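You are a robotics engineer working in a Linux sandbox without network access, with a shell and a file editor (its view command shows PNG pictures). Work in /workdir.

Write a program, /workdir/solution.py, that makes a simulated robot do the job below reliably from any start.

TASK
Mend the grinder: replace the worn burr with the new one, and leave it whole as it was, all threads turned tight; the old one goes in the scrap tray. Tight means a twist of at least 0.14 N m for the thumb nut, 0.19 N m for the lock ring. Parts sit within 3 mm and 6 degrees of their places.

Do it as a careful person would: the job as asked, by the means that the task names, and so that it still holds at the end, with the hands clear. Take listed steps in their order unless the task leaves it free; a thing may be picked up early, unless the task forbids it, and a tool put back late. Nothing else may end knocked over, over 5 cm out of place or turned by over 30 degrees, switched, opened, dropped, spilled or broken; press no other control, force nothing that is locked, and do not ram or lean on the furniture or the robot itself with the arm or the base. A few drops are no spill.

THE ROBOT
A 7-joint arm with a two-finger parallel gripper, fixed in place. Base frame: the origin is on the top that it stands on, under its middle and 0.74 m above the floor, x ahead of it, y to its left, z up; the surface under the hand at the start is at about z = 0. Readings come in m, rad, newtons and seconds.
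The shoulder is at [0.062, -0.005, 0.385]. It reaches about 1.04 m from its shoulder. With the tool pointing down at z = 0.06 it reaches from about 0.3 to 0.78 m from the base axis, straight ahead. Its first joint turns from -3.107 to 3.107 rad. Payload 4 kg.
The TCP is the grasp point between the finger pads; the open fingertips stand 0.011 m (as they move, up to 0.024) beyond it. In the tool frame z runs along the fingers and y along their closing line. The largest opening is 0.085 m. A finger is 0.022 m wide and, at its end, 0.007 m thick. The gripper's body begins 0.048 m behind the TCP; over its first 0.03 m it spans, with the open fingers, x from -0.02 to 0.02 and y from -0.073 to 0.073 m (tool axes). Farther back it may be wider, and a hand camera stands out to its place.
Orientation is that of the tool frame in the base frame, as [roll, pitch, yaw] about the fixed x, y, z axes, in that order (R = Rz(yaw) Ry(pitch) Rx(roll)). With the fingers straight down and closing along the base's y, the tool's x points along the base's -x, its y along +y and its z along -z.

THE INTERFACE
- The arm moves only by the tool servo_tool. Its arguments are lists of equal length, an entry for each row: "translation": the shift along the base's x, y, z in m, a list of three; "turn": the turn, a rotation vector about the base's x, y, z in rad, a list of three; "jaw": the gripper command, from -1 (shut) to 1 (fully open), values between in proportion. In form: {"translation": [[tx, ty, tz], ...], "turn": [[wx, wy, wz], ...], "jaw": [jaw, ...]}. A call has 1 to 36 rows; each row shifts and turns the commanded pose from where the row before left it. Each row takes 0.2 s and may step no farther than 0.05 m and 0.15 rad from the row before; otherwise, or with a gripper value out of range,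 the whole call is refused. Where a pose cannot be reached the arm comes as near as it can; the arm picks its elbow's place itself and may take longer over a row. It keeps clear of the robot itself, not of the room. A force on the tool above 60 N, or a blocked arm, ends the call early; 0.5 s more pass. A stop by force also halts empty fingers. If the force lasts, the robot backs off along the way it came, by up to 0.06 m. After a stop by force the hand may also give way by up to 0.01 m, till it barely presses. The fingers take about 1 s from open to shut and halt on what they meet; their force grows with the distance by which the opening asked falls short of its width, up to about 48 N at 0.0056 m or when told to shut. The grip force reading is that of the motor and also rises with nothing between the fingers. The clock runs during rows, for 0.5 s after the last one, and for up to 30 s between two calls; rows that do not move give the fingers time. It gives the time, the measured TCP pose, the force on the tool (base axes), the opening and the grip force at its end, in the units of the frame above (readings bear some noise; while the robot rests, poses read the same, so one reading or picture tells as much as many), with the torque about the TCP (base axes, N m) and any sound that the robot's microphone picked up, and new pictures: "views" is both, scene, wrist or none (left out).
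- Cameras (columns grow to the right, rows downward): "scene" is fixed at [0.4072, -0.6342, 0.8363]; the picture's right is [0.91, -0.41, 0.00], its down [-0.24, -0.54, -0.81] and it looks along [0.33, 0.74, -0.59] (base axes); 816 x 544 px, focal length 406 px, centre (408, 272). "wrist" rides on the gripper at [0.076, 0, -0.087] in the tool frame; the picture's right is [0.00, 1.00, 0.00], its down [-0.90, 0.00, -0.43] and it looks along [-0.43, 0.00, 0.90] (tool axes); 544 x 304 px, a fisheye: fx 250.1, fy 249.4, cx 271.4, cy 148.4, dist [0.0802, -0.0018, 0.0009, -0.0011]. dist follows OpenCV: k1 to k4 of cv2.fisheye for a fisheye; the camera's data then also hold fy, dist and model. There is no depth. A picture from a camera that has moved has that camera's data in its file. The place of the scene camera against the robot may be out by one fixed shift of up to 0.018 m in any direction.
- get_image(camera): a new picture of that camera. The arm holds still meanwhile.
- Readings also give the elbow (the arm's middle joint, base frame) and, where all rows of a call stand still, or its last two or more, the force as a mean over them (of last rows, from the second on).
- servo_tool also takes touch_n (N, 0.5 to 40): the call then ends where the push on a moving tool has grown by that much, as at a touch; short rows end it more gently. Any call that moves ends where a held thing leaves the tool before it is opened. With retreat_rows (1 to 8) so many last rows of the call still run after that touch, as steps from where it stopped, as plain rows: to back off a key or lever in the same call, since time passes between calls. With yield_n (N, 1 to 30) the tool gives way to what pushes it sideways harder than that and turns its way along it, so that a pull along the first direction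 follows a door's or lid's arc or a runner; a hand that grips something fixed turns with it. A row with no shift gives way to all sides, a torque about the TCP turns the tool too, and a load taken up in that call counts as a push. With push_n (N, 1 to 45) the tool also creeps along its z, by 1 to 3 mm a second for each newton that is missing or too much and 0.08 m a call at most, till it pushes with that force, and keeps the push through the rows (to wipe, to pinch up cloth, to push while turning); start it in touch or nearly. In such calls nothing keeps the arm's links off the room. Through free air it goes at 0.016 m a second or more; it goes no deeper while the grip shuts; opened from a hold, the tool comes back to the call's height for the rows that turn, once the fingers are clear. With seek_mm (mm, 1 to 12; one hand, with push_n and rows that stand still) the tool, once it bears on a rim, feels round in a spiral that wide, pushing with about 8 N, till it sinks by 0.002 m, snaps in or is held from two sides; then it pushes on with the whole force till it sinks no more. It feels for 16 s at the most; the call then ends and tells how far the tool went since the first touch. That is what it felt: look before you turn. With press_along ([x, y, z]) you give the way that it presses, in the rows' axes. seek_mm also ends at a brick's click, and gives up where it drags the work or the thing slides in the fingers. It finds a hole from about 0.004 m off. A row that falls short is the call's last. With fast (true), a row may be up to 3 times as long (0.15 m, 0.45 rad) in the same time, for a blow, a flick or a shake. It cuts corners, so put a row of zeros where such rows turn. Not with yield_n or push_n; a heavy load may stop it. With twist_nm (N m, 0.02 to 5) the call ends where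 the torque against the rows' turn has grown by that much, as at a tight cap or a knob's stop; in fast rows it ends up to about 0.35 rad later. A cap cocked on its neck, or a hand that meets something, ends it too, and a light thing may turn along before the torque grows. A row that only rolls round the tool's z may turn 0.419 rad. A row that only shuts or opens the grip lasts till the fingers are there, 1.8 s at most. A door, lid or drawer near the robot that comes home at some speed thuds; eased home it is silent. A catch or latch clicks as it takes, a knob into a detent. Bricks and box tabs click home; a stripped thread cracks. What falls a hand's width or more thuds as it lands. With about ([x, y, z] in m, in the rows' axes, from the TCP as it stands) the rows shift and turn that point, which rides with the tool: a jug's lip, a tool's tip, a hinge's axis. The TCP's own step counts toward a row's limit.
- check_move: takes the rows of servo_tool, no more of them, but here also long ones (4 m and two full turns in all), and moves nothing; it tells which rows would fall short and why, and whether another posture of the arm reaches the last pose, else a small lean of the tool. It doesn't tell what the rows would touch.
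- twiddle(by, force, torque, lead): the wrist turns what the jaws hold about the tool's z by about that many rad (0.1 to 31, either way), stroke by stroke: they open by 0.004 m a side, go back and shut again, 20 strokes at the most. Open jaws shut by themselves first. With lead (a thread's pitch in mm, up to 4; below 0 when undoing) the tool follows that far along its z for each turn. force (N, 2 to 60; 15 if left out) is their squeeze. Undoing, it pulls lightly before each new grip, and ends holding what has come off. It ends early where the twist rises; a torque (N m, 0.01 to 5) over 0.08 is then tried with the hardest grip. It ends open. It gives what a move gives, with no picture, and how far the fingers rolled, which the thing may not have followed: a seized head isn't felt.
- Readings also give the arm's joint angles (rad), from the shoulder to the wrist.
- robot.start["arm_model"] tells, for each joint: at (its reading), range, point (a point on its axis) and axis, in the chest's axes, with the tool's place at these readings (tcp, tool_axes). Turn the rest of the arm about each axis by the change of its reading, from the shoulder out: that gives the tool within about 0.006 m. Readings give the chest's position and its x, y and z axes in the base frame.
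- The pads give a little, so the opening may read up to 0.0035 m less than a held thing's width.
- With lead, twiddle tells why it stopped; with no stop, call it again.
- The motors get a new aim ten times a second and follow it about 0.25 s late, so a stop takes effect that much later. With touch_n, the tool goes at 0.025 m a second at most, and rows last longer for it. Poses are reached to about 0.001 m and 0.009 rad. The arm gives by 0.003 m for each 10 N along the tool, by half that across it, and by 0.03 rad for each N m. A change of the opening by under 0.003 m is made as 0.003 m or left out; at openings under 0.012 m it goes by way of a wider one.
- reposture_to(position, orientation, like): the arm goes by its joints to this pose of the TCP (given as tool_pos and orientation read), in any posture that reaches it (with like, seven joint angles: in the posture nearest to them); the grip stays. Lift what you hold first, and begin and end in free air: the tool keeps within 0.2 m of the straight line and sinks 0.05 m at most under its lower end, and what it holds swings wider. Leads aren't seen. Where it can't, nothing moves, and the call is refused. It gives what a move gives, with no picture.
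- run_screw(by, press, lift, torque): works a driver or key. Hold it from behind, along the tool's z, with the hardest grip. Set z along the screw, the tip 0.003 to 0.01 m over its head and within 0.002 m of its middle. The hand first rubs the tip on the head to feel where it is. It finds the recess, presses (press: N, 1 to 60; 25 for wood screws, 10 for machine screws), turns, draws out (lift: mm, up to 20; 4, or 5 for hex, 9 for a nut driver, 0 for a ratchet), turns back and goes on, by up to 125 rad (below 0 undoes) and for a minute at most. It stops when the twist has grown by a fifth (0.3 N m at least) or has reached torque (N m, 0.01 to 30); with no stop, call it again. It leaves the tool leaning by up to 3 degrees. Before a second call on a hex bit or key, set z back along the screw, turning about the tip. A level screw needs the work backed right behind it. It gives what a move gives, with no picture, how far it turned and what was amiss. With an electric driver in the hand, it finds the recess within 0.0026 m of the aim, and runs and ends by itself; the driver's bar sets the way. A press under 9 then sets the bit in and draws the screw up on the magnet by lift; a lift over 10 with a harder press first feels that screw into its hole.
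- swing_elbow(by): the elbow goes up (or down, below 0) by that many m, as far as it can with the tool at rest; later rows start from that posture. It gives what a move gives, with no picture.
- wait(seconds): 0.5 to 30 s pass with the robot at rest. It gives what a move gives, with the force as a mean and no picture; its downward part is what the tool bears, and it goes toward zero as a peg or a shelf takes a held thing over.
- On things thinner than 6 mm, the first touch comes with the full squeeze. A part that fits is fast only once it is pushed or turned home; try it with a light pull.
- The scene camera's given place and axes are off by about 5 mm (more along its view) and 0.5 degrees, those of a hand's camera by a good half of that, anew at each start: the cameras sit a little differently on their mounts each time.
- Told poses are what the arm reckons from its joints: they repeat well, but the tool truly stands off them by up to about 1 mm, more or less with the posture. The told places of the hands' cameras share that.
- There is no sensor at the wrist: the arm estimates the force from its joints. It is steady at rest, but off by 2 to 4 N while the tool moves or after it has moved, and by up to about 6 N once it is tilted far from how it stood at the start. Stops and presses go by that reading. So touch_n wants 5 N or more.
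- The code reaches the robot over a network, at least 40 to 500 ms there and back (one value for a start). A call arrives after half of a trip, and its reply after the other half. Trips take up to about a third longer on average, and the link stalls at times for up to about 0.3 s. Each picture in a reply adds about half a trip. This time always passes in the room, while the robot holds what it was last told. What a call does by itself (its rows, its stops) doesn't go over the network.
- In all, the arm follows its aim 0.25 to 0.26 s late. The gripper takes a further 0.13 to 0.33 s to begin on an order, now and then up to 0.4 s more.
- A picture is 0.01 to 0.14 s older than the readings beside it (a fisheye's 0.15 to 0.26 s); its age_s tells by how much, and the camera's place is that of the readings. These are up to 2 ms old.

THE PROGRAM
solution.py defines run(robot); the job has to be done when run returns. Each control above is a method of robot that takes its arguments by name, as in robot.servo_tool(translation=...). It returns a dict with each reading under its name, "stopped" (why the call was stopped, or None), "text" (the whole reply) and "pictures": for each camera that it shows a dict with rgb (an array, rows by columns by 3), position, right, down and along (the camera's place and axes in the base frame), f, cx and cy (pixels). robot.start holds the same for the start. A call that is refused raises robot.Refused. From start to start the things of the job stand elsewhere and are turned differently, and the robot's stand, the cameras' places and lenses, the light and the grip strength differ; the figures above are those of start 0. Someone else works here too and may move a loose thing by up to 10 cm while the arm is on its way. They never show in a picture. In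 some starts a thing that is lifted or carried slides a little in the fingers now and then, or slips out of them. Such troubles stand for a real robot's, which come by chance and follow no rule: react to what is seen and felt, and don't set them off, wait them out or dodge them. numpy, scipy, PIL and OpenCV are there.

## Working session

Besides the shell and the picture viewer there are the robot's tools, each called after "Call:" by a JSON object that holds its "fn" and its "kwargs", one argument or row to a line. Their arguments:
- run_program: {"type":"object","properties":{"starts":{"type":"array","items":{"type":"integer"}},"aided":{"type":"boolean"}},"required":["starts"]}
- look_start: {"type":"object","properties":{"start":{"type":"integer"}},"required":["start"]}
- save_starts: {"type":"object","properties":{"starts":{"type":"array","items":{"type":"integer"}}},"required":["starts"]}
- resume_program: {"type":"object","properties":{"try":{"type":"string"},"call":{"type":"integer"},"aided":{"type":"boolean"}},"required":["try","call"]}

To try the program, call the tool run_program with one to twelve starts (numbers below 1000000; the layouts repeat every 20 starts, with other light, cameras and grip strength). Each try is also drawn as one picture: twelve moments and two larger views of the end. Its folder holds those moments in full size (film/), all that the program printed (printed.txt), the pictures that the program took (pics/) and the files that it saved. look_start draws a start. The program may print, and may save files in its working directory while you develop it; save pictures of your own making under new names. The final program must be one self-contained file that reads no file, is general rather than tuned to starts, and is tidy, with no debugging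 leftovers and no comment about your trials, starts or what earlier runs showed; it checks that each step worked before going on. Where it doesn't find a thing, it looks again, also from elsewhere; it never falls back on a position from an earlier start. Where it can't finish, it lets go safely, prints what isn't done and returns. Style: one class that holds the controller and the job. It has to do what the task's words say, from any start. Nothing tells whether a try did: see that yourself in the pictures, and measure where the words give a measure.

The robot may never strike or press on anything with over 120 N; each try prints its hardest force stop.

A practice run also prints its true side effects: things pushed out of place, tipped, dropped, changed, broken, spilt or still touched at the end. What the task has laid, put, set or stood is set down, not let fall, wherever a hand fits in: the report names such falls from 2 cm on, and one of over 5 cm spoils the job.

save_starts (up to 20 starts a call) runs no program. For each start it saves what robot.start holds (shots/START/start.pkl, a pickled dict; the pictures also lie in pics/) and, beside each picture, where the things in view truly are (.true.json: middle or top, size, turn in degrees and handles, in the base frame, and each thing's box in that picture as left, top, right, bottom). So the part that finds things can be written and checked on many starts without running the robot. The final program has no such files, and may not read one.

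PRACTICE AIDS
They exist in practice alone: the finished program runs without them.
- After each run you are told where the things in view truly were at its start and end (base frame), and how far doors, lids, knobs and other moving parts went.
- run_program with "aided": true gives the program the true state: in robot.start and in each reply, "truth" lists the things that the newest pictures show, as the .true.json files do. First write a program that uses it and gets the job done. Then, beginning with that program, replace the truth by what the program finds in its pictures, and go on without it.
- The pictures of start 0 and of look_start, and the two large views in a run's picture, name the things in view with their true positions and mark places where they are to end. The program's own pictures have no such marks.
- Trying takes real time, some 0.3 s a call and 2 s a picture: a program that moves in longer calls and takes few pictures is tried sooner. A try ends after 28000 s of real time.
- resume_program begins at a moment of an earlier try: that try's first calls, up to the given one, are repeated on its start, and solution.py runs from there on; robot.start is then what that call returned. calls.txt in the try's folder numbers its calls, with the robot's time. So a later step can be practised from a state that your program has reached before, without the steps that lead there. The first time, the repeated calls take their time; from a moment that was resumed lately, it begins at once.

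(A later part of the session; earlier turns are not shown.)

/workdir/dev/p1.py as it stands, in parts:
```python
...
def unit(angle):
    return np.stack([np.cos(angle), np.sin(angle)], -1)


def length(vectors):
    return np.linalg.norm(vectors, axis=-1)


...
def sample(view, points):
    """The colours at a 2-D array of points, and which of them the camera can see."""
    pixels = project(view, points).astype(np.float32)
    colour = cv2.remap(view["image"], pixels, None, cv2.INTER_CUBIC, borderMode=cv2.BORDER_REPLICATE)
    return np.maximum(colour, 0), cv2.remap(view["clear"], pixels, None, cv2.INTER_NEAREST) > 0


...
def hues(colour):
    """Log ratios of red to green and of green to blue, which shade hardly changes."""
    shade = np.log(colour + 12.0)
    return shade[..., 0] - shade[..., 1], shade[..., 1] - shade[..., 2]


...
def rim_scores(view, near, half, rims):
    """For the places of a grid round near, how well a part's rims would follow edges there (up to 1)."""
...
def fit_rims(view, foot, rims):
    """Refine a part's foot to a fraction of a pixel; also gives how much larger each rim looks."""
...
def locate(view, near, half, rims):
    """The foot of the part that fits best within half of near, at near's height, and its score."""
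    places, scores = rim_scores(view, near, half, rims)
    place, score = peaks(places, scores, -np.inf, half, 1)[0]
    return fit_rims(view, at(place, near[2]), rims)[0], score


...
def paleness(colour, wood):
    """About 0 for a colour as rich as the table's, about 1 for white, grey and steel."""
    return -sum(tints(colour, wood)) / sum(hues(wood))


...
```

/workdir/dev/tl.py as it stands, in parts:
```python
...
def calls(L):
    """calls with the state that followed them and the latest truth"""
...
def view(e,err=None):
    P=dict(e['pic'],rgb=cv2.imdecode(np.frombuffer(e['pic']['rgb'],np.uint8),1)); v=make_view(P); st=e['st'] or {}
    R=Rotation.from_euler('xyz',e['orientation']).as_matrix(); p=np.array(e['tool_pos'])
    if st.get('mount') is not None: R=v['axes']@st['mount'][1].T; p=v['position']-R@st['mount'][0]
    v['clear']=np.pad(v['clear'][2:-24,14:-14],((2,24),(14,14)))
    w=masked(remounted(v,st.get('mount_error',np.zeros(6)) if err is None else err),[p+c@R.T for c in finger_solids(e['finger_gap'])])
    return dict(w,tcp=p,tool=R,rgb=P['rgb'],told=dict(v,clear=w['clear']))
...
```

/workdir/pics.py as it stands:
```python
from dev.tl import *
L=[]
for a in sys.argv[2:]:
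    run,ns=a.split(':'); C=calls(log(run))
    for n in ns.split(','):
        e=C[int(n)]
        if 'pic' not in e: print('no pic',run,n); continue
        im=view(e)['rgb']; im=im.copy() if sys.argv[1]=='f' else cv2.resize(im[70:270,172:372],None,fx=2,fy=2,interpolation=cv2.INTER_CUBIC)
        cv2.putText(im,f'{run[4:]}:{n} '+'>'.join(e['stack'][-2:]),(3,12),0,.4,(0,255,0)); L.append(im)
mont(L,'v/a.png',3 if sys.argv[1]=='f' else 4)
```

Call:
{"fn": "resume_program", "kwargs": {
  "try": "runs/014_start13",
  "call": 388,
  "aided": true
}}

```text
start 13: the program ran to its end; ended at 1067 s after 140 calls; force stops 0; side effects: none; picture: runs/018_start13/film.png
truly, at the start (base frame, m): new burr middle [0.26, 0.122, 0.013], turned 80.0 degrees; lock ring middle [0.39, 0.17, 0.153], turned 0.0 degrees; bean hopper middle [0.39, 0.17, 0.192], turned 0.0 degrees; hopper lid middle [0.39, 0.17, 0.23], turned 0.0 degrees; scrap tray top [0.564, 0.23, 0.004], turned 26.0 degrees; leaflet middle [0.023, 0.411, 0.133], turned 16.0 degrees
truly, at the end (base frame, m): new burr middle [0.39, 0.17, 0.147], turned -167.0 degrees; bean feeder middle [0.39, 0.17, 0.165], turned -7.0 degrees; thumb nut middle [0.39, 0.17, 0.175], turned 46.0 degrees; ring burr middle [0.389, 0.418, 0.014], turned 51.0 degrees; lock ring middle [0.549, 0.357, 0.018], turned 43.0 degrees; bean hopper middle [0.589, 0.11, 0.03], turned 11.0 degrees; hopper lid middle [0.51, 0.03, 0.014], turned 2.0 degrees; worn burr middle [0.563, 0.234, 0.017], turned 24.0 degrees; scrap tray top [0.564, 0.23, 0.004], turned 26.0 degrees; scrap tray middle [0.564, 0.23, 0.013], turned 26.0 degrees; leaflet middle [0.023, 0.411, 0.133], turned 16.0 degrees
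1 0.022 
 -0.04 part [0.0, 72.0] [0.0, 72.0] rise 0.00 drop 0.05 0.022 
 -0.04 part [0.0, 70.0] [0.0, 70.0] rise 0.00 drop 0.06 0.022 
 -0.04 part [0.0, 68.0] [0.0, 68.0] rise 0.04 drop 0.00 0.022 
 -0.04 part [0.0, 65.0] [0.0, 65.0] rise 0.01 drop -0.01 0.022 
 -0.04 part [0.0, 63.0] [0.0, 63.0] rise 0.07 drop 0.13 0.022 
 -0.04 part [0.0, 61.0] [0.0, 61.0] rise -0.03 drop -0.05 0.022 
 -0.04 part [0.0, 58.0] [0.0, 58.0] rise 0.16 drop 0.09 0.022 
 -0.04 part [0.0, 56.0] [0.0, 56.0] rise 0.15 drop 0.19 0.022 
 -0.04 part [0.0, 55.0] [-1.0, 54.0] rise 0.24 drop 0.14 0.022 
 -0.04 part [-1.0, 54.0] [-1.0, 53.0] rise -0.08 drop 0.19 0.022 
 -0.04 part [-1.0, 53.0] [-1.0, 53.0] rise 0.25 drop 0.30 0.022 
 -0.04 part [-2.0, 53.0] [-2.0, 52.0] rise 0.08 drop 0.21 0.022 
 -0.04 part [-2.0, 52.0] [-2.0, 52.0] rise 0.33 drop 0.26 0.022 
 -0.04 part [-2.0, 52.0] [-2.0, 52.0] rise 0.20 drop 0.14 0.022 
 -0.04 part [-2.0, 52.0] [-2.0, 52.0] rise -0.15 drop -0.04 0.022 
 -0.04 part [-2.0, 52.0] [-2.0, 52.0] rise 0.03 drop 0.12 0.0217 
 -0.04 part [-2.0, 52.0] [-2.0, 52.0] rise 0.08 drop 0.08 0.0217 
 -0.04 part [-2.0, 52.0] [-2.0, 52.0] rise -0.05 drop 0.16 0.0211 
slip -0.6 part [-3.0, 49.0] [-3.0, 49.0] rise -0.10 drop -0.02 0.0217 
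slip -0.6 part [-4.0, 48.0] [-4.0, 48.0] rise 0.08 drop 0.17 0.0217 
slip -0.6 part [-5.0, 47.0] [-5.0, 47.0] rise 0.22 drop 0.23 0.0217 
slip -0.6 part [-6.0, 46.0] [-6.0, 46.0] rise 0.12 drop 0.14 0.0217 
fast -0.6 part [-6.0, 46.0] [-6.0, 46.0] rise 0.00 drop -0.03 0.0217 
fast -0.6 part [-7.0, 46.0] [-7.0, 46.0] rise 0.12 drop 0.05 0.0217 
fast -0.6 part [-7.0, 45.0] [-7.0, 45.0] rise 0.25 drop 0.17 0.0217 
deep -0.6 part [-7.0, 45.0] [-7.0, 45.0] rise -0.09 drop -0.08 0.0217 
deep -0.6 part [-7.0, 45.0] [-7.0, 45.0] rise 0.27 drop 0.14 0.0217 
deep -0.6 part [-7.0, 45.0] [-7.0, 45.0] rise 0.11 drop 0.20 0.0217 
deep -0.6 part [-7.0, 45.0] [-7.0, 45.0] rise -0.05 drop 0.17 0.0217 
back 0.04 part [-7.0, 45.0] [-7.0, 45.0] rise 0.06 drop -0.06 0.0217 
back 0.04 part [-7.0, 45.0] [-7.0, 45.0] rise -0.46 drop -0.37 0.022 
back 0.04 part [-7.0, 45.0] [-7.0, 45.0] rise -0.32 drop -0.33 0.022 
back 0.04 part [-7.0, 45.0] [-7.0, 45.0] rise -0.16 drop -0.05 0.022 
back 0.04 part [-7.0, 46.0] [-7.0, 46.0] rise -0.21 drop -0.25 0.0217 
back 0.04 part [-7.0, 46.0] [-7.0, 46.0] rise -0.23 drop 0.02 0.0217 
back 0.04 part [-7.0, 46.0] [-7.0, 46.0] rise -0.25 drop -0.25 0.0217 
back 0.04 part [-7.0, 46.0] [-7.0, 46.0] rise -0.26 drop -0.26 0.0217
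```

```bash
cd /workdir
cat > troubles.py <<'E'
from dev.tl import *
np.set_printoptions(precision=0)
for run in sys.argv[1:]:
    C=calls(log(run)); print('==',run,len(C),int(C[-1]['time_s']))
    rel=None; last={}
    for e in C:
        held=next((r['held'] for r in C[e['n']-1]['rets'][::-1]),None) if e['n'] else None
        nm=TN.get(held,held)
        if e['stopped'] and 'left' in e['stopped']:
            t=next((f['now'][nm] for f in C[e['n']+2:] if nm in f['now']),None) if nm else None
            print(e['n'],'SLIP',held,'>'.join(e['stack'][-4:]),np.array(e['tool_pos'])*1000,'->',t and (np.array(t['centre'])*1000,t['tilt'])); rel=None; last.pop(nm,None); continue
        if nm in e['now'] and not {'stroke','unscrew','screw_down','release'}&set(e['stack']):
            R=Rotation.from_euler('xyz',e['orientation']).as_matrix(); t=e['now'][nm]
            r=(np.array(t['centre'])-e['tool_pos'])@R*1000
            if rel is not None and rel[0]==nm and (length(r-rel[1])>2.2 or abs(t['tilt']-rel[2])>2): print(e['n'],'SLIDE',held,'>'.join(e['stack'][-4:]),r-rel[1],'tilt',rel[2],t['tilt'],e['finger_gap'])
            rel=(nm,r,t['tilt'])
        elif not held: rel=None
        for k,t in e['now'].items():
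            c=np.array(t['centre'][:2])*1000
            if k!=nm and k in last and length(c-last[k])>3: print(e['n'],'MOVED',k,'>'.join(e['stack'][-4:]),c-last[k],'to',c,'tilt',t.get('tilt'))
            last[k]=c
        last.pop(nm,None)
E
python troubles.py 013_start0 013_start2 014_start0 014_start2 014_start7 014_start8 014_start13 014_start19 | cut -c1-170
```

```text
== 013_start0 333 783
90 MOVED purge grain carton deliver>park>set_down>shift [112.  -8.] to [902. 542.] tilt 0
94 MOVED purge grain carton surround>over_grinder>travel>rise [-112.    8.] to [790. 550.] tilt 0
241 MOVED purge grain carton _run_code>remove>deliver>scrap [112.  -8.] to [902. 542.] tilt 0
250 MOVED new burr deliver>retrieve>pick [ 54. -55.] to [ 434. -114.] tilt 0
323 MOVED purge grain carton deliver>retrieve>pick>travel [-112.    8.] to [790. 550.] tilt 0
324 MOVED purge grain carton deliver>retrieve>pick>travel [112.  -8.] to [902. 542.] tilt 0
327 MOVED purge grain carton pick>search>travel>rise [-112.    8.] to [790. 550.] tilt 0
329 MOVED purge grain carton retrieve>pick>search>travel [112.  -8.] to [902. 542.] tilt 0
332 MOVED purge grain carton _run_module_as_main>_run_code>withdraw>rise [-112.    8.] to [790. 550.] tilt 0
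== 013_start2 339 702
236 SLIDE worn burr deliver>scrap>find_tray>travel [ 0. -0. -0.] tilt 0 7 0.0205
237 SLIDE worn burr _run_code>remove>deliver>scrap [ 0.  0. -1.] tilt 7 0 0.0205
242 MOVED purge grain carton scrap>find_tray>travel>rise [-112.    8.] to [840. 700.] tilt 0
302 MOVED purge grain carton retrieve>pick>search>travel [112.  -8.] to [952. 692.] tilt 0
303 MOVED purge grain carton pick>search>travel>rise [-112.    8.] to [840. 700.] tilt 0
== 014_start0 1723 3673
90 MOVED purge grain carton deliver>park>set_down>shift [112.  -8.] to [902. 542.] tilt 0
94 MOVED purge grain carton surround>over_grinder>travel>rise [-112.    8.] to [790. 550.] tilt 0
241 MOVED purge grain carton _run_code>remove>deliver>scrap [112.  -8.] to [902. 542.] tilt 0
246 MOVED purge grain carton scrap>find_tray>travel>rise [-112.    8.] to [790. 550.] tilt 0
564 SLIP thumb nut fit>screw_down>stroke>set_jaw [391. 120. 205.] -> (array([390., 120., 175.]), 0)
756 SLIP thumb nut deliver>fit>screw_down>stroke [390. 120. 205.] -> (array([390., 120., 175.]), 0)
894 SLIDE thumb nut deliver>fit>insert>ease_down [ 2. -0.  0.] tilt 0 1 0.0212
927 SLIDE thumb nut deliver>fit>insert>ease_down [ 1. -0.  1.] tilt 0 6 0.0212
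944 SLIDE thumb nut fit>insert>lower>shift [1. 0. 2.] tilt 6 0 0.0212
== 014_start2 516 1032
236 SLIDE worn burr deliver>scrap>find_tray>travel [ 0.  1. -0.] tilt 0 6 0.0205
237 SLIDE worn burr _run_code>remove>deliver>scrap [ 0. -0. -1.] tilt 6 0 0.0205
242 MOVED purge grain carton scrap>find_tray>travel>rise [-112.    8.] to [840. 700.] tilt 0
== 014_start7 1094 2007
99 SLIP ring burr deliver>park>travel>rise [541. 170. 281.] -> (array([540., 170., 146.]), 0)
250 SLIDE worn burr deliver>scrap>find_tray>travel [-0. -1. -0.] tilt 0 28 0.0205
251 SLIDE worn burr _run_code>remove>deliver>scrap [ 1. -0.  1.] tilt 28 22 0.0205
251 MOVED purge grain carton _run_code>remove>deliver>scrap [112.  -8.] to [1052.  592.] tilt 0
253 SLIDE worn burr scrap>set_down>lower>shift [-0. -0.  0.] tilt 22 18 0.0205
257 MOVED purge grain carton deliver>scrap>find_tray>travel [-112.    8.] to [940. 600.] tilt 0
512 SLIDE ring burr deliver>park>travel>rise [1. 0. 3.] tilt 0 0 0.046
== 014_start8 975 1867
86 SLIDE lock ring remove>deliver>park>travel [ 1. -2.  5.] tilt 0 0 0.0592
238 SLIDE worn burr deliver>scrap>find_tray>travel [-1.  0. -0.] tilt 0 13 0.0205
239 SLIDE worn burr _run_code>remove>deliver>scrap [ 0. -0.  0.] tilt 13 5 0.0205
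239 MOVED purge grain carton _run_code>remove>deliver>scrap [112.  -8.] to [1002.  542.] tilt 0
244 MOVED purge grain carton scrap>find_tray>travel>rise [-112.    8.] to [890. 550.] tilt 0
273 SLIDE feeder fit>over_grinder>travel>rise [ 1. -1. -2.] tilt 0 0 0.0205
624 SLIP ring burr fit>over_grinder>travel>rise [578. 354. 181.] -> (array([589., 331.,  14.]), 0)
854 SLIDE ring burr _run_code>deliver>park>travel [-1.  0.  6.] tilt 3 1 0.0461
888 SLIDE ring burr deliver>fit>insert>ease_down [-0.  0.  6.] tilt 1 0 0.0461
== 014_start13 511 1118
83 MOVED purge grain carton deliver>park>set_down>shift [112.  -8.] to [902. 592.] tilt 0
87 MOVED purge grain carton surround>over_grinder>travel>rise [-112.    8.] to [790. 600.] tilt 0
222 MOVED purge grain carton deliver>park>set_down>shift [112.  -8.] to [902. 592.] tilt 0
226 MOVED purge grain carton surround>over_grinder>travel>rise [-112.    8.] to [790. 600.] tilt 0
248 SLIDE new burr deliver>park>travel>rise [ 1. -0. -0.] tilt 0 6 0.0211
250 SLIDE new burr _run_module_as_main>_run_code>deliver>park [-1.  0.  0.] tilt 6 0 0.0211
278 MOVED purge grain carton retrieve>pick>search>travel [112.  -8.] to [902. 592.] tilt 0
283 MOVED purge grain carton fit>over_grinder>travel>rise [-112.    8.] to [790. 600.] tilt 0
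421 MOVED purge grain carton retrieve>pick>search>travel [112.  -8.] to [902. 592.] tilt 0
426 MOVED purge grain carton fit>over_grinder>travel>rise [-112.    8.] to [790. 600.] tilt 0
== 014_start19 533 1137
236 MOVED purge grain carton deliver>scrap>set_down>shift [-73.  85.] to [-455. -523.] tilt 0
248 SLIDE new burr deliver>park>travel>rise [-1. -0.  1.] tilt 0 7 0.0209
249 SLIDE new burr _run_code>deliver>park>travel [0. 0. 0.] tilt 7 15 0.0209
250 SLIDE new burr _run_module_as_main>_run_code>deliver>park [-1. -0. -1.] tilt 15 0 0.0209
251 MOVED purge grain carton deliver>park>set_down>shift [ 73. -85.] to [-382. -608.] tilt 0
```

```bash
cd /workdir && sed -i "s/if k!=nm and k in last/if k!=nm and 'carton' not in k and k in last/; s/ or abs(t\['tilt'\]-rel\[2\])>2)/)/" troubles.py
cat > t4.py <<'E'
from dev.tl import *
import collections
P={p.name:p for p in (LID,HOPPER,LOCK_RING,RING_BURR,NUT,FEEDER,WORN_BURR,NEW_BURR)}
D=collections.defaultdict(list)
for run in sys.argv[1:]:
    C=calls(log(run)); seen=set()
    for e in C:
        for r in e['rets']:
            s=r['state']; k=None
            if r['name']=='search':
                p=P[r['args'][0]]; t=e['T'][TN.get(p.name,p.name)]; v=view(e)
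                pl,sc=rim_scores(v,at(v['tcp'],0),.13,p.rims); near=length(pl-t['centre'][:2])<.004
                far=np.all([length(pl-x['centre'][:2])>(.025 if x['centre'][2]<.1 else .06) for n,x in e['T'].items() if 'tray' not in n],0)
                k='search',p.name; val='%.2f/%.2f'%(sc[near].max() if near.any() else -1,sc[far].max())
            elif r['name'] in('close_on','slide','insert') and r['held']:
                p=P[r['held']]; f=s['position']+s['axes']@s['grasp']; g,sc=locate(view(e),f,.003,p.rims)
                k=r['name']+('_g' if r['name']=='close_on' and f[2]>.1 else ''),p.name; d=(g-f)@s['axes']*1000; val='%.2f(%.1f,%.1f)'%(sc,d[0],d[1])
            elif r['name']=='fit' and r['ret']:
                p=P[r['args'][0]]; f=at(s['axis'],p.seat); g,sc=locate(view(e),f,.003,p.rims); d=(g-f)@s['axes']*1000
                k='fitted',p.name; val='%.2f(%.1f,%.1f)'%(sc,d[0],d[1])
            if k and k not in seen: D[k].append(val); seen.add(k)
for k in sorted(D,key=lambda k:k[::-1]): print(k[1],k[0],*D[k])
E
python t4.py 014_start0 014_start2 014_start7 014_start8 014_start13 014_start19
```

```text
feeder close_on 0.71(-0.0,0.2) 0.79(0.0,0.2) 0.81(-0.0,0.1) 0.80(-0.0,0.2) 0.72(0.0,0.1) 0.80(0.0,-0.1)
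feeder close_on_g 0.39(0.1,0.2) 0.26(-0.5,-1.3) 0.30(-0.1,-0.0) 0.31(0.2,0.7) 0.37(-0.5,-0.7) 0.38(-0.1,0.1)
feeder fitted 0.47(0.2,-0.2) 0.49(0.4,0.1) 0.48(0.6,-0.2) 0.42(1.4,-0.2) 0.38(-0.1,-0.1) 0.46(-0.1,0.2)
feeder insert 0.37(-0.0,0.2) 0.28(1.0,0.1) 0.32(0.1,0.2) 0.33(-0.7,-0.3) 0.35(-0.0,-0.5) 0.41(0.2,-0.2)
feeder search 0.89/0.30 0.89/0.60 0.88/0.33 0.89/0.19 0.87/0.36 0.87/0.32
feeder slide 0.66(-0.0,0.1) 0.62(0.1,0.2) 0.66(0.1,0.1) 0.61(-1.2,0.2) 0.68(-0.2,0.0) 0.51(0.1,-0.1)
hopper close_on 0.63(0.0,0.2) 0.56(0.0,0.4) 0.73(-0.0,-0.1)
hopper close_on_g 0.39(0.0,0.7) 0.52(-0.1,-1.4) 0.44(0.0,0.2) 0.49(-0.0,0.6) 0.54(0.0,-0.6) 0.63(-0.0,0.2)
hopper fitted 0.59(-1.6,0.9) 0.63(-0.2,-1.0) 0.66(-0.7,-0.2)
hopper insert 0.51(0.3,0.5) 0.52(0.4,1.4) 0.64(-0.0,0.0)
hopper search 0.82/0.36 0.77/0.48 0.79/0.28
hopper slide 0.45(-2.4,0.6) 0.52(-0.1,0.5) 0.69(0.0,-0.2)
lid close_on 0.64(-0.0,0.2) 0.65(0.0,-0.4) 0.67(0.0,-0.1)
lid close_on_g 0.60(0.0,0.3) 0.65(0.0,0.1) 0.66(-0.0,0.1) 0.63(0.0,0.2) 0.73(0.0,0.1) 0.64(-0.1,-0.3)
lid fitted 0.73(0.4,-0.2) 0.80(0.1,-0.3) 0.74(0.1,-0.2)
lid insert 0.59(0.3,0.4) 0.71(-0.0,0.0) 0.64(0.1,-0.2)
lid search 0.72/0.31 0.79/0.31 0.81/0.20
lid slide 0.62(0.2,0.4) 0.73(0.1,0.1) 0.63(0.1,-0.2)
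lock ring close_on 0.80(-0.0,0.1) 0.78(0.0,0.2) 0.68(0.0,-0.1)
lock ring close_on_g 0.59(0.0,0.4) 0.62(0.1,0.2) 0.54(0.0,-0.0) 0.66(-0.0,0.2) 0.53(0.0,0.2) 0.56(0.0,-0.0)
lock ring fitted 0.73(0.0,0.2) 0.67(0.6,-0.0) 0.71(0.1,0.2)
lock ring insert 0.62(0.7,0.4) 0.61(0.8,-0.1) 0.52(0.2,0.1)
lock ring search 0.88/0.52 0.86/0.33 0.84/0.43
lock ring slide 0.81(0.4,0.5) 0.70(0.4,0.1) 0.66(0.5,-0.0)
new burr close_on 0.87(-0.0,0.1) 0.94(0.0,0.3) 0.89(0.0,0.2) 0.87(-0.0,0.2) 0.90(0.1,-1.3) 0.78(-0.0,-0.2)
new burr fitted 0.46(0.8,0.1) 0.48(0.7,0.2) 0.44(0.2,0.0) 0.44(0.7,-0.7) 0.45(0.9,-0.5) 0.40(0.6,0.3)
new burr insert 0.39(0.4,0.1) 0.38(-0.5,0.7) 0.40(-0.9,0.8) 0.36(1.3,0.1) 0.38(0.4,0.1) 0.34(-0.2,-0.0)
new burr search 0.95/0.21 0.97/0.57 0.94/0.49 0.98/0.45 0.97/0.52 0.94/0.46
new burr slide 0.86(-0.0,0.2) 0.77(-0.1,0.3) 0.88(0.0,0.2) 0.84(-0.0,0.1) 0.83(0.0,0.1) 0.76(-0.0,-0.1)
ring burr close_on 0.86(0.0,0.3) 0.91(-0.0,0.4) 0.92(0.0,0.2) 0.92(0.0,0.3) 0.83(0.0,0.2) 0.92(0.0,-0.1)
ring burr close_on_g 0.48(-0.5,0.4) 0.58(0.0,0.2) 0.60(0.0,0.0) 0.51(-0.0,0.3) 0.58(0.0,0.1) 0.55(-0.0,-0.0)
ring burr fitted 0.64(0.5,0.0) 0.66(-0.1,0.0) 0.65(0.4,0.0)
ring burr insert 0.91(-0.0,0.1) 0.59(-0.2,0.3) 0.90(-0.1,-0.0) 0.90(-0.0,0.2) 0.62(-0.1,0.0) 0.56(-0.2,-0.1)
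ring burr search 0.97/0.29 0.96/0.21 0.97/0.27 0.97/0.34 0.97/0.24 0.94/0.26
ring burr slide 0.84(0.1,0.1) 0.81(0.1,0.2) 0.90(-0.1,-0.1) 0.84(0.3,0.1) 0.91(-0.1,-0.1) 0.80(-0.1,-0.0)
thumb nut close_on 0.97(0.0,0.2) 0.96(0.0,0.3) 0.96(-0.0,0.1) 0.92(-0.0,0.2) 0.95(-0.0,0.1) 0.87(0.0,-0.0)
thumb nut close_on_g 0.78(-0.0,0.1) 0.76(-0.0,0.2) 0.74(-0.0,0.2) 0.72(0.0,0.2) 0.78(0.0,-0.0) 0.68(-0.0,-0.1)
thumb nut fitted 0.72(0.2,0.2) 0.76(0.0,0.4) 0.76(0.2,-0.1) 0.75(0.6,0.2) 0.76(0.4,-0.1) 0.71(-0.1,0.2)
thumb nut insert 0.88(0.2,0.1) 0.77(0.0,0.3) 0.77(0.1,0.1) 0.72(0.2,0.2) 0.86(0.2,0.1) 0.77(0.1,-0.1)
thumb nut search 0.95/0.54 0.92/0.47 0.90/0.51 0.87/0.52 0.93/0.52 0.96/0.55
thumb nut slide 0.80(-0.0,0.1) 0.80(0.1,0.3) 0.77(0.0,0.1) 0.69(-0.0,0.2) 0.79(0.0,0.1) 0.71(0.1,-0.1)
worn burr close_on_g 0.44(0.4,-0.0) 0.39(0.9,0.0) 0.39(0.5,0.2) 0.46(0.6,0.2) 0.43(0.5,0.1) 0.42(0.4,-0.3)
```

```bash
cd /workdir
python pics.py c 014_start2:254,267,269,275,278,288,290,480,483,492,494,514
```

```text
(no output)
```

View /workdir/v/a.png

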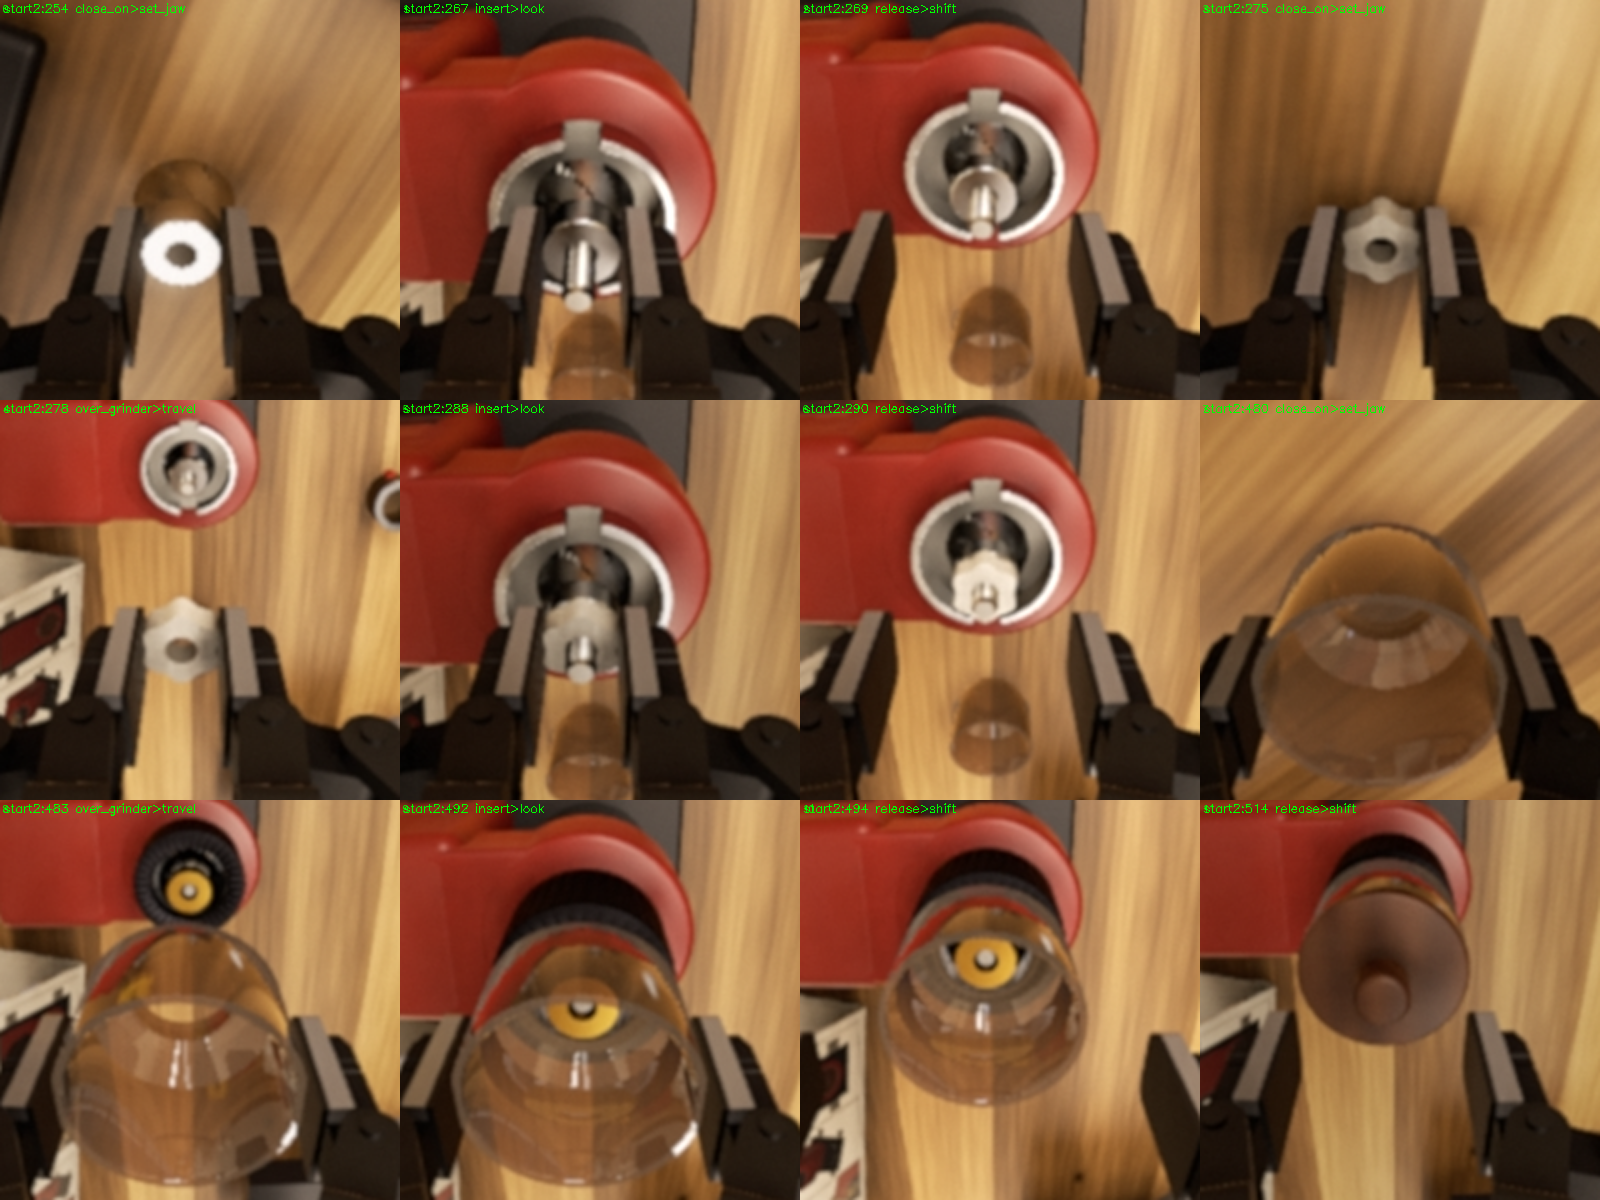

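```bash
cd /workdir && cat > t5.py <<'E'
from dev.tl import *
V=[]
for run in ('013_start0','013_start2','014_start0','014_start2','014_start7','014_start8','014_start13','014_start19'):
    C=calls(log(run)); err=[r for e in C for r in e['rets'] if r['name']=='calibrate'][-1]['state']['mount_error']; G=[]
    for e in C[1:]:
        r=(e['rets'] or [{}])[-1]
        if 'pic' in e and r.get('held')=='hopper' and 'close_on' in [x['name'] for x in e['rets']]: G=[]; V.append(G)
        if 'pic' in e and r.get('held')=='hopper':
            v=view(e,err); G.append((v,v['tcp']+v['tool']@r['state']['grasp']))
for rims in ([(.028,.06)],[(.0285,.06)],[(.0268,.06)],[(.0285,.06),(.0268,.06)],[(.0285,.06),(.0265,.06)],[(.0287,.06),(.027,.06)],[(.0285,.06),(.0262,.06)]):
    print(rims); sd=[];ys=[];ss=[];gr=[]
    for G in V:
        R=[]
        for v,f in G:
            g,s=locate(v,f,.006,rims); R.append(np.r_[((g-v['tcp'])@v['tool'])[:2]*1000,s]); gr.append(fit_rims(v,g,rims)[1])
        R=np.array(R); sd.append(np.ptp(R[:,0])); ys+=list(R[:,1]); ss+=list(R[:,2])
    print('  xrange',np.array(sd),'y rms %.2f'%np.sqrt(np.mean(np.square(ys))),'score %.2f %.2f'%(min(ss),np.mean(ss)),np.mean(gr,0)*1000)
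E
python t5.py
```

```text
[(0.028, 0.06)]
  xrange [0.84 0.39 2.92 0.17 2.87 1.07 0.13 2.06 0.69 0.17 0.05] y rms 0.73 score 0.45 0.56 [-0.02]
[(0.0285, 0.06)]
  xrange [0.09 0.27 0.01 0.3  2.37 0.18 1.4  0.22 0.08 0.15 0.08] y rms 0.79 score 0.50 0.60 [0.23]
[(0.0268, 0.06)]
  xrange [2.75 0.01 0.37 1.34 1.59 0.24 1.78 0.02 0.16 1.8  3.01] y rms 0.54 score 0.38 0.46 [0.41]
[(0.0285, 0.06), (0.0268, 0.06)]
  xrange [0.06 0.43 0.62 0.13 0.63 0.22 0.2  0.21 0.13 0.14 0.12] y rms 0.23 score 0.39 0.48 [0.56 0.04]
[(0.0285, 0.06), (0.0265, 0.06)]
  xrange [0.07 0.13 0.64 0.15 0.65 0.23 0.21 0.23 0.13 0.14 0.11] y rms 0.24 score 0.37 0.47 [0.55 0.32]
[(0.0287, 0.06), (0.027, 0.06)]
  xrange [0.06 0.33 0.47 0.12 0.64 0.23 0.21 0.18 0.13 0.13 0.12] y rms 0.23 score 0.40 0.49 [ 0.38 -0.14]
[(0.0285, 0.06), (0.0262, 0.06)]
  xrange [0.07 0.33 0.72 0.18 0.64 0.23 0.2  0.24 0.11 0.14 0.11] y rms 0.34 score 0.33 0.46 [0.53 0.58]
```

```bash
cd /workdir
cat > t5.py <<'E'
from dev.tl import *
import collections
D=collections.defaultdict(list); done=0
for run in ('014_start0','014_start2','014_start7','014_start8','014_start13','014_start19'):
    C=calls(log(run))
    for e in C[20:520]:
        if not done and e['stopped'] and 'torque' in e['stopped']: print(e['stopped']); done=1
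        if 'pic' in e and e['stack'][-2] in('search','find_tray'):
            v=view(e)
            for p in (NUT,FEEDER,WORN_BURR,NEW_BURR):
                t=e['now'].get(TN.get(p.name,p.name))
                if t and t['centre'][2]<.03 and length(v['tcp'][:2]-t['centre'][:2])<.16:
                    f,s=locate(v,at(t['centre'],t['foot_top_z'][0]),.004,p.rims)
                    c,ok=sample(v,f+at(.007*unit(np.linspace(0,6.28,24))[None],p.height))
                    if ok.all(): c=np.median(c[0],0); w=e['st']['wood']; D[p.name].append((s,paleness(c,w),*hues(c)))
for k,v in D.items(): v=np.array(v); print(k,len(v),v.min(0),np.median(v,0),v.max(0))
E
python t5.py; cat ed.py
```

```text
stopped in row 12: the torque grew by the amount asked; the commanded pose is now the measured one
worn burr 9 [ 0.83 -1.38  0.51  0.65] [ 0.85 -0.87  0.56  0.72] [ 0.88 -0.75  0.69  0.96]
new burr 9 [ 0.93  0.61 -0.02 -0.01] [0.96 0.99 0.   0.  ] [0.97 1.05 0.1  0.17]
feeder 6 [0.87 0.85 0.   0.01] [0.88 0.93 0.01 0.05] [0.9  0.98 0.04 0.06]
thumb nut 9 [ 0.84 -0.59  0.05  0.56] [ 0.9  -0.24  0.12  0.73] [0.96 0.18 0.25 0.9 ]
import re
def rep(f,a,b,n=1):
    s=open('/workdir/dev/'+f+'.py').read(); assert s.count(a)>=1,('missing',a[:60]); assert n==0 or s.count(a)==n,('count',s.count(a),a[:60]); open('/workdir/dev/'+f+'.py','w').write(s.replace(a,b))
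def fn(f,name,new):
    """replace a whole function or method"""
    s=open('/workdir/dev/'+f+'.py').read(); m=re.search(r'^( *)def '+name+r'\(.*\n((\1 .*)?\n)*',s,re.M); assert m,name
    body=m.group(0); tail=body[len(body.rstrip('\n')):]
    open('/workdir/dev/'+f+'.py','w').write(s[:m.start()]+(new.strip('\n')+tail if new.strip() else '')+s[m.end():])
```

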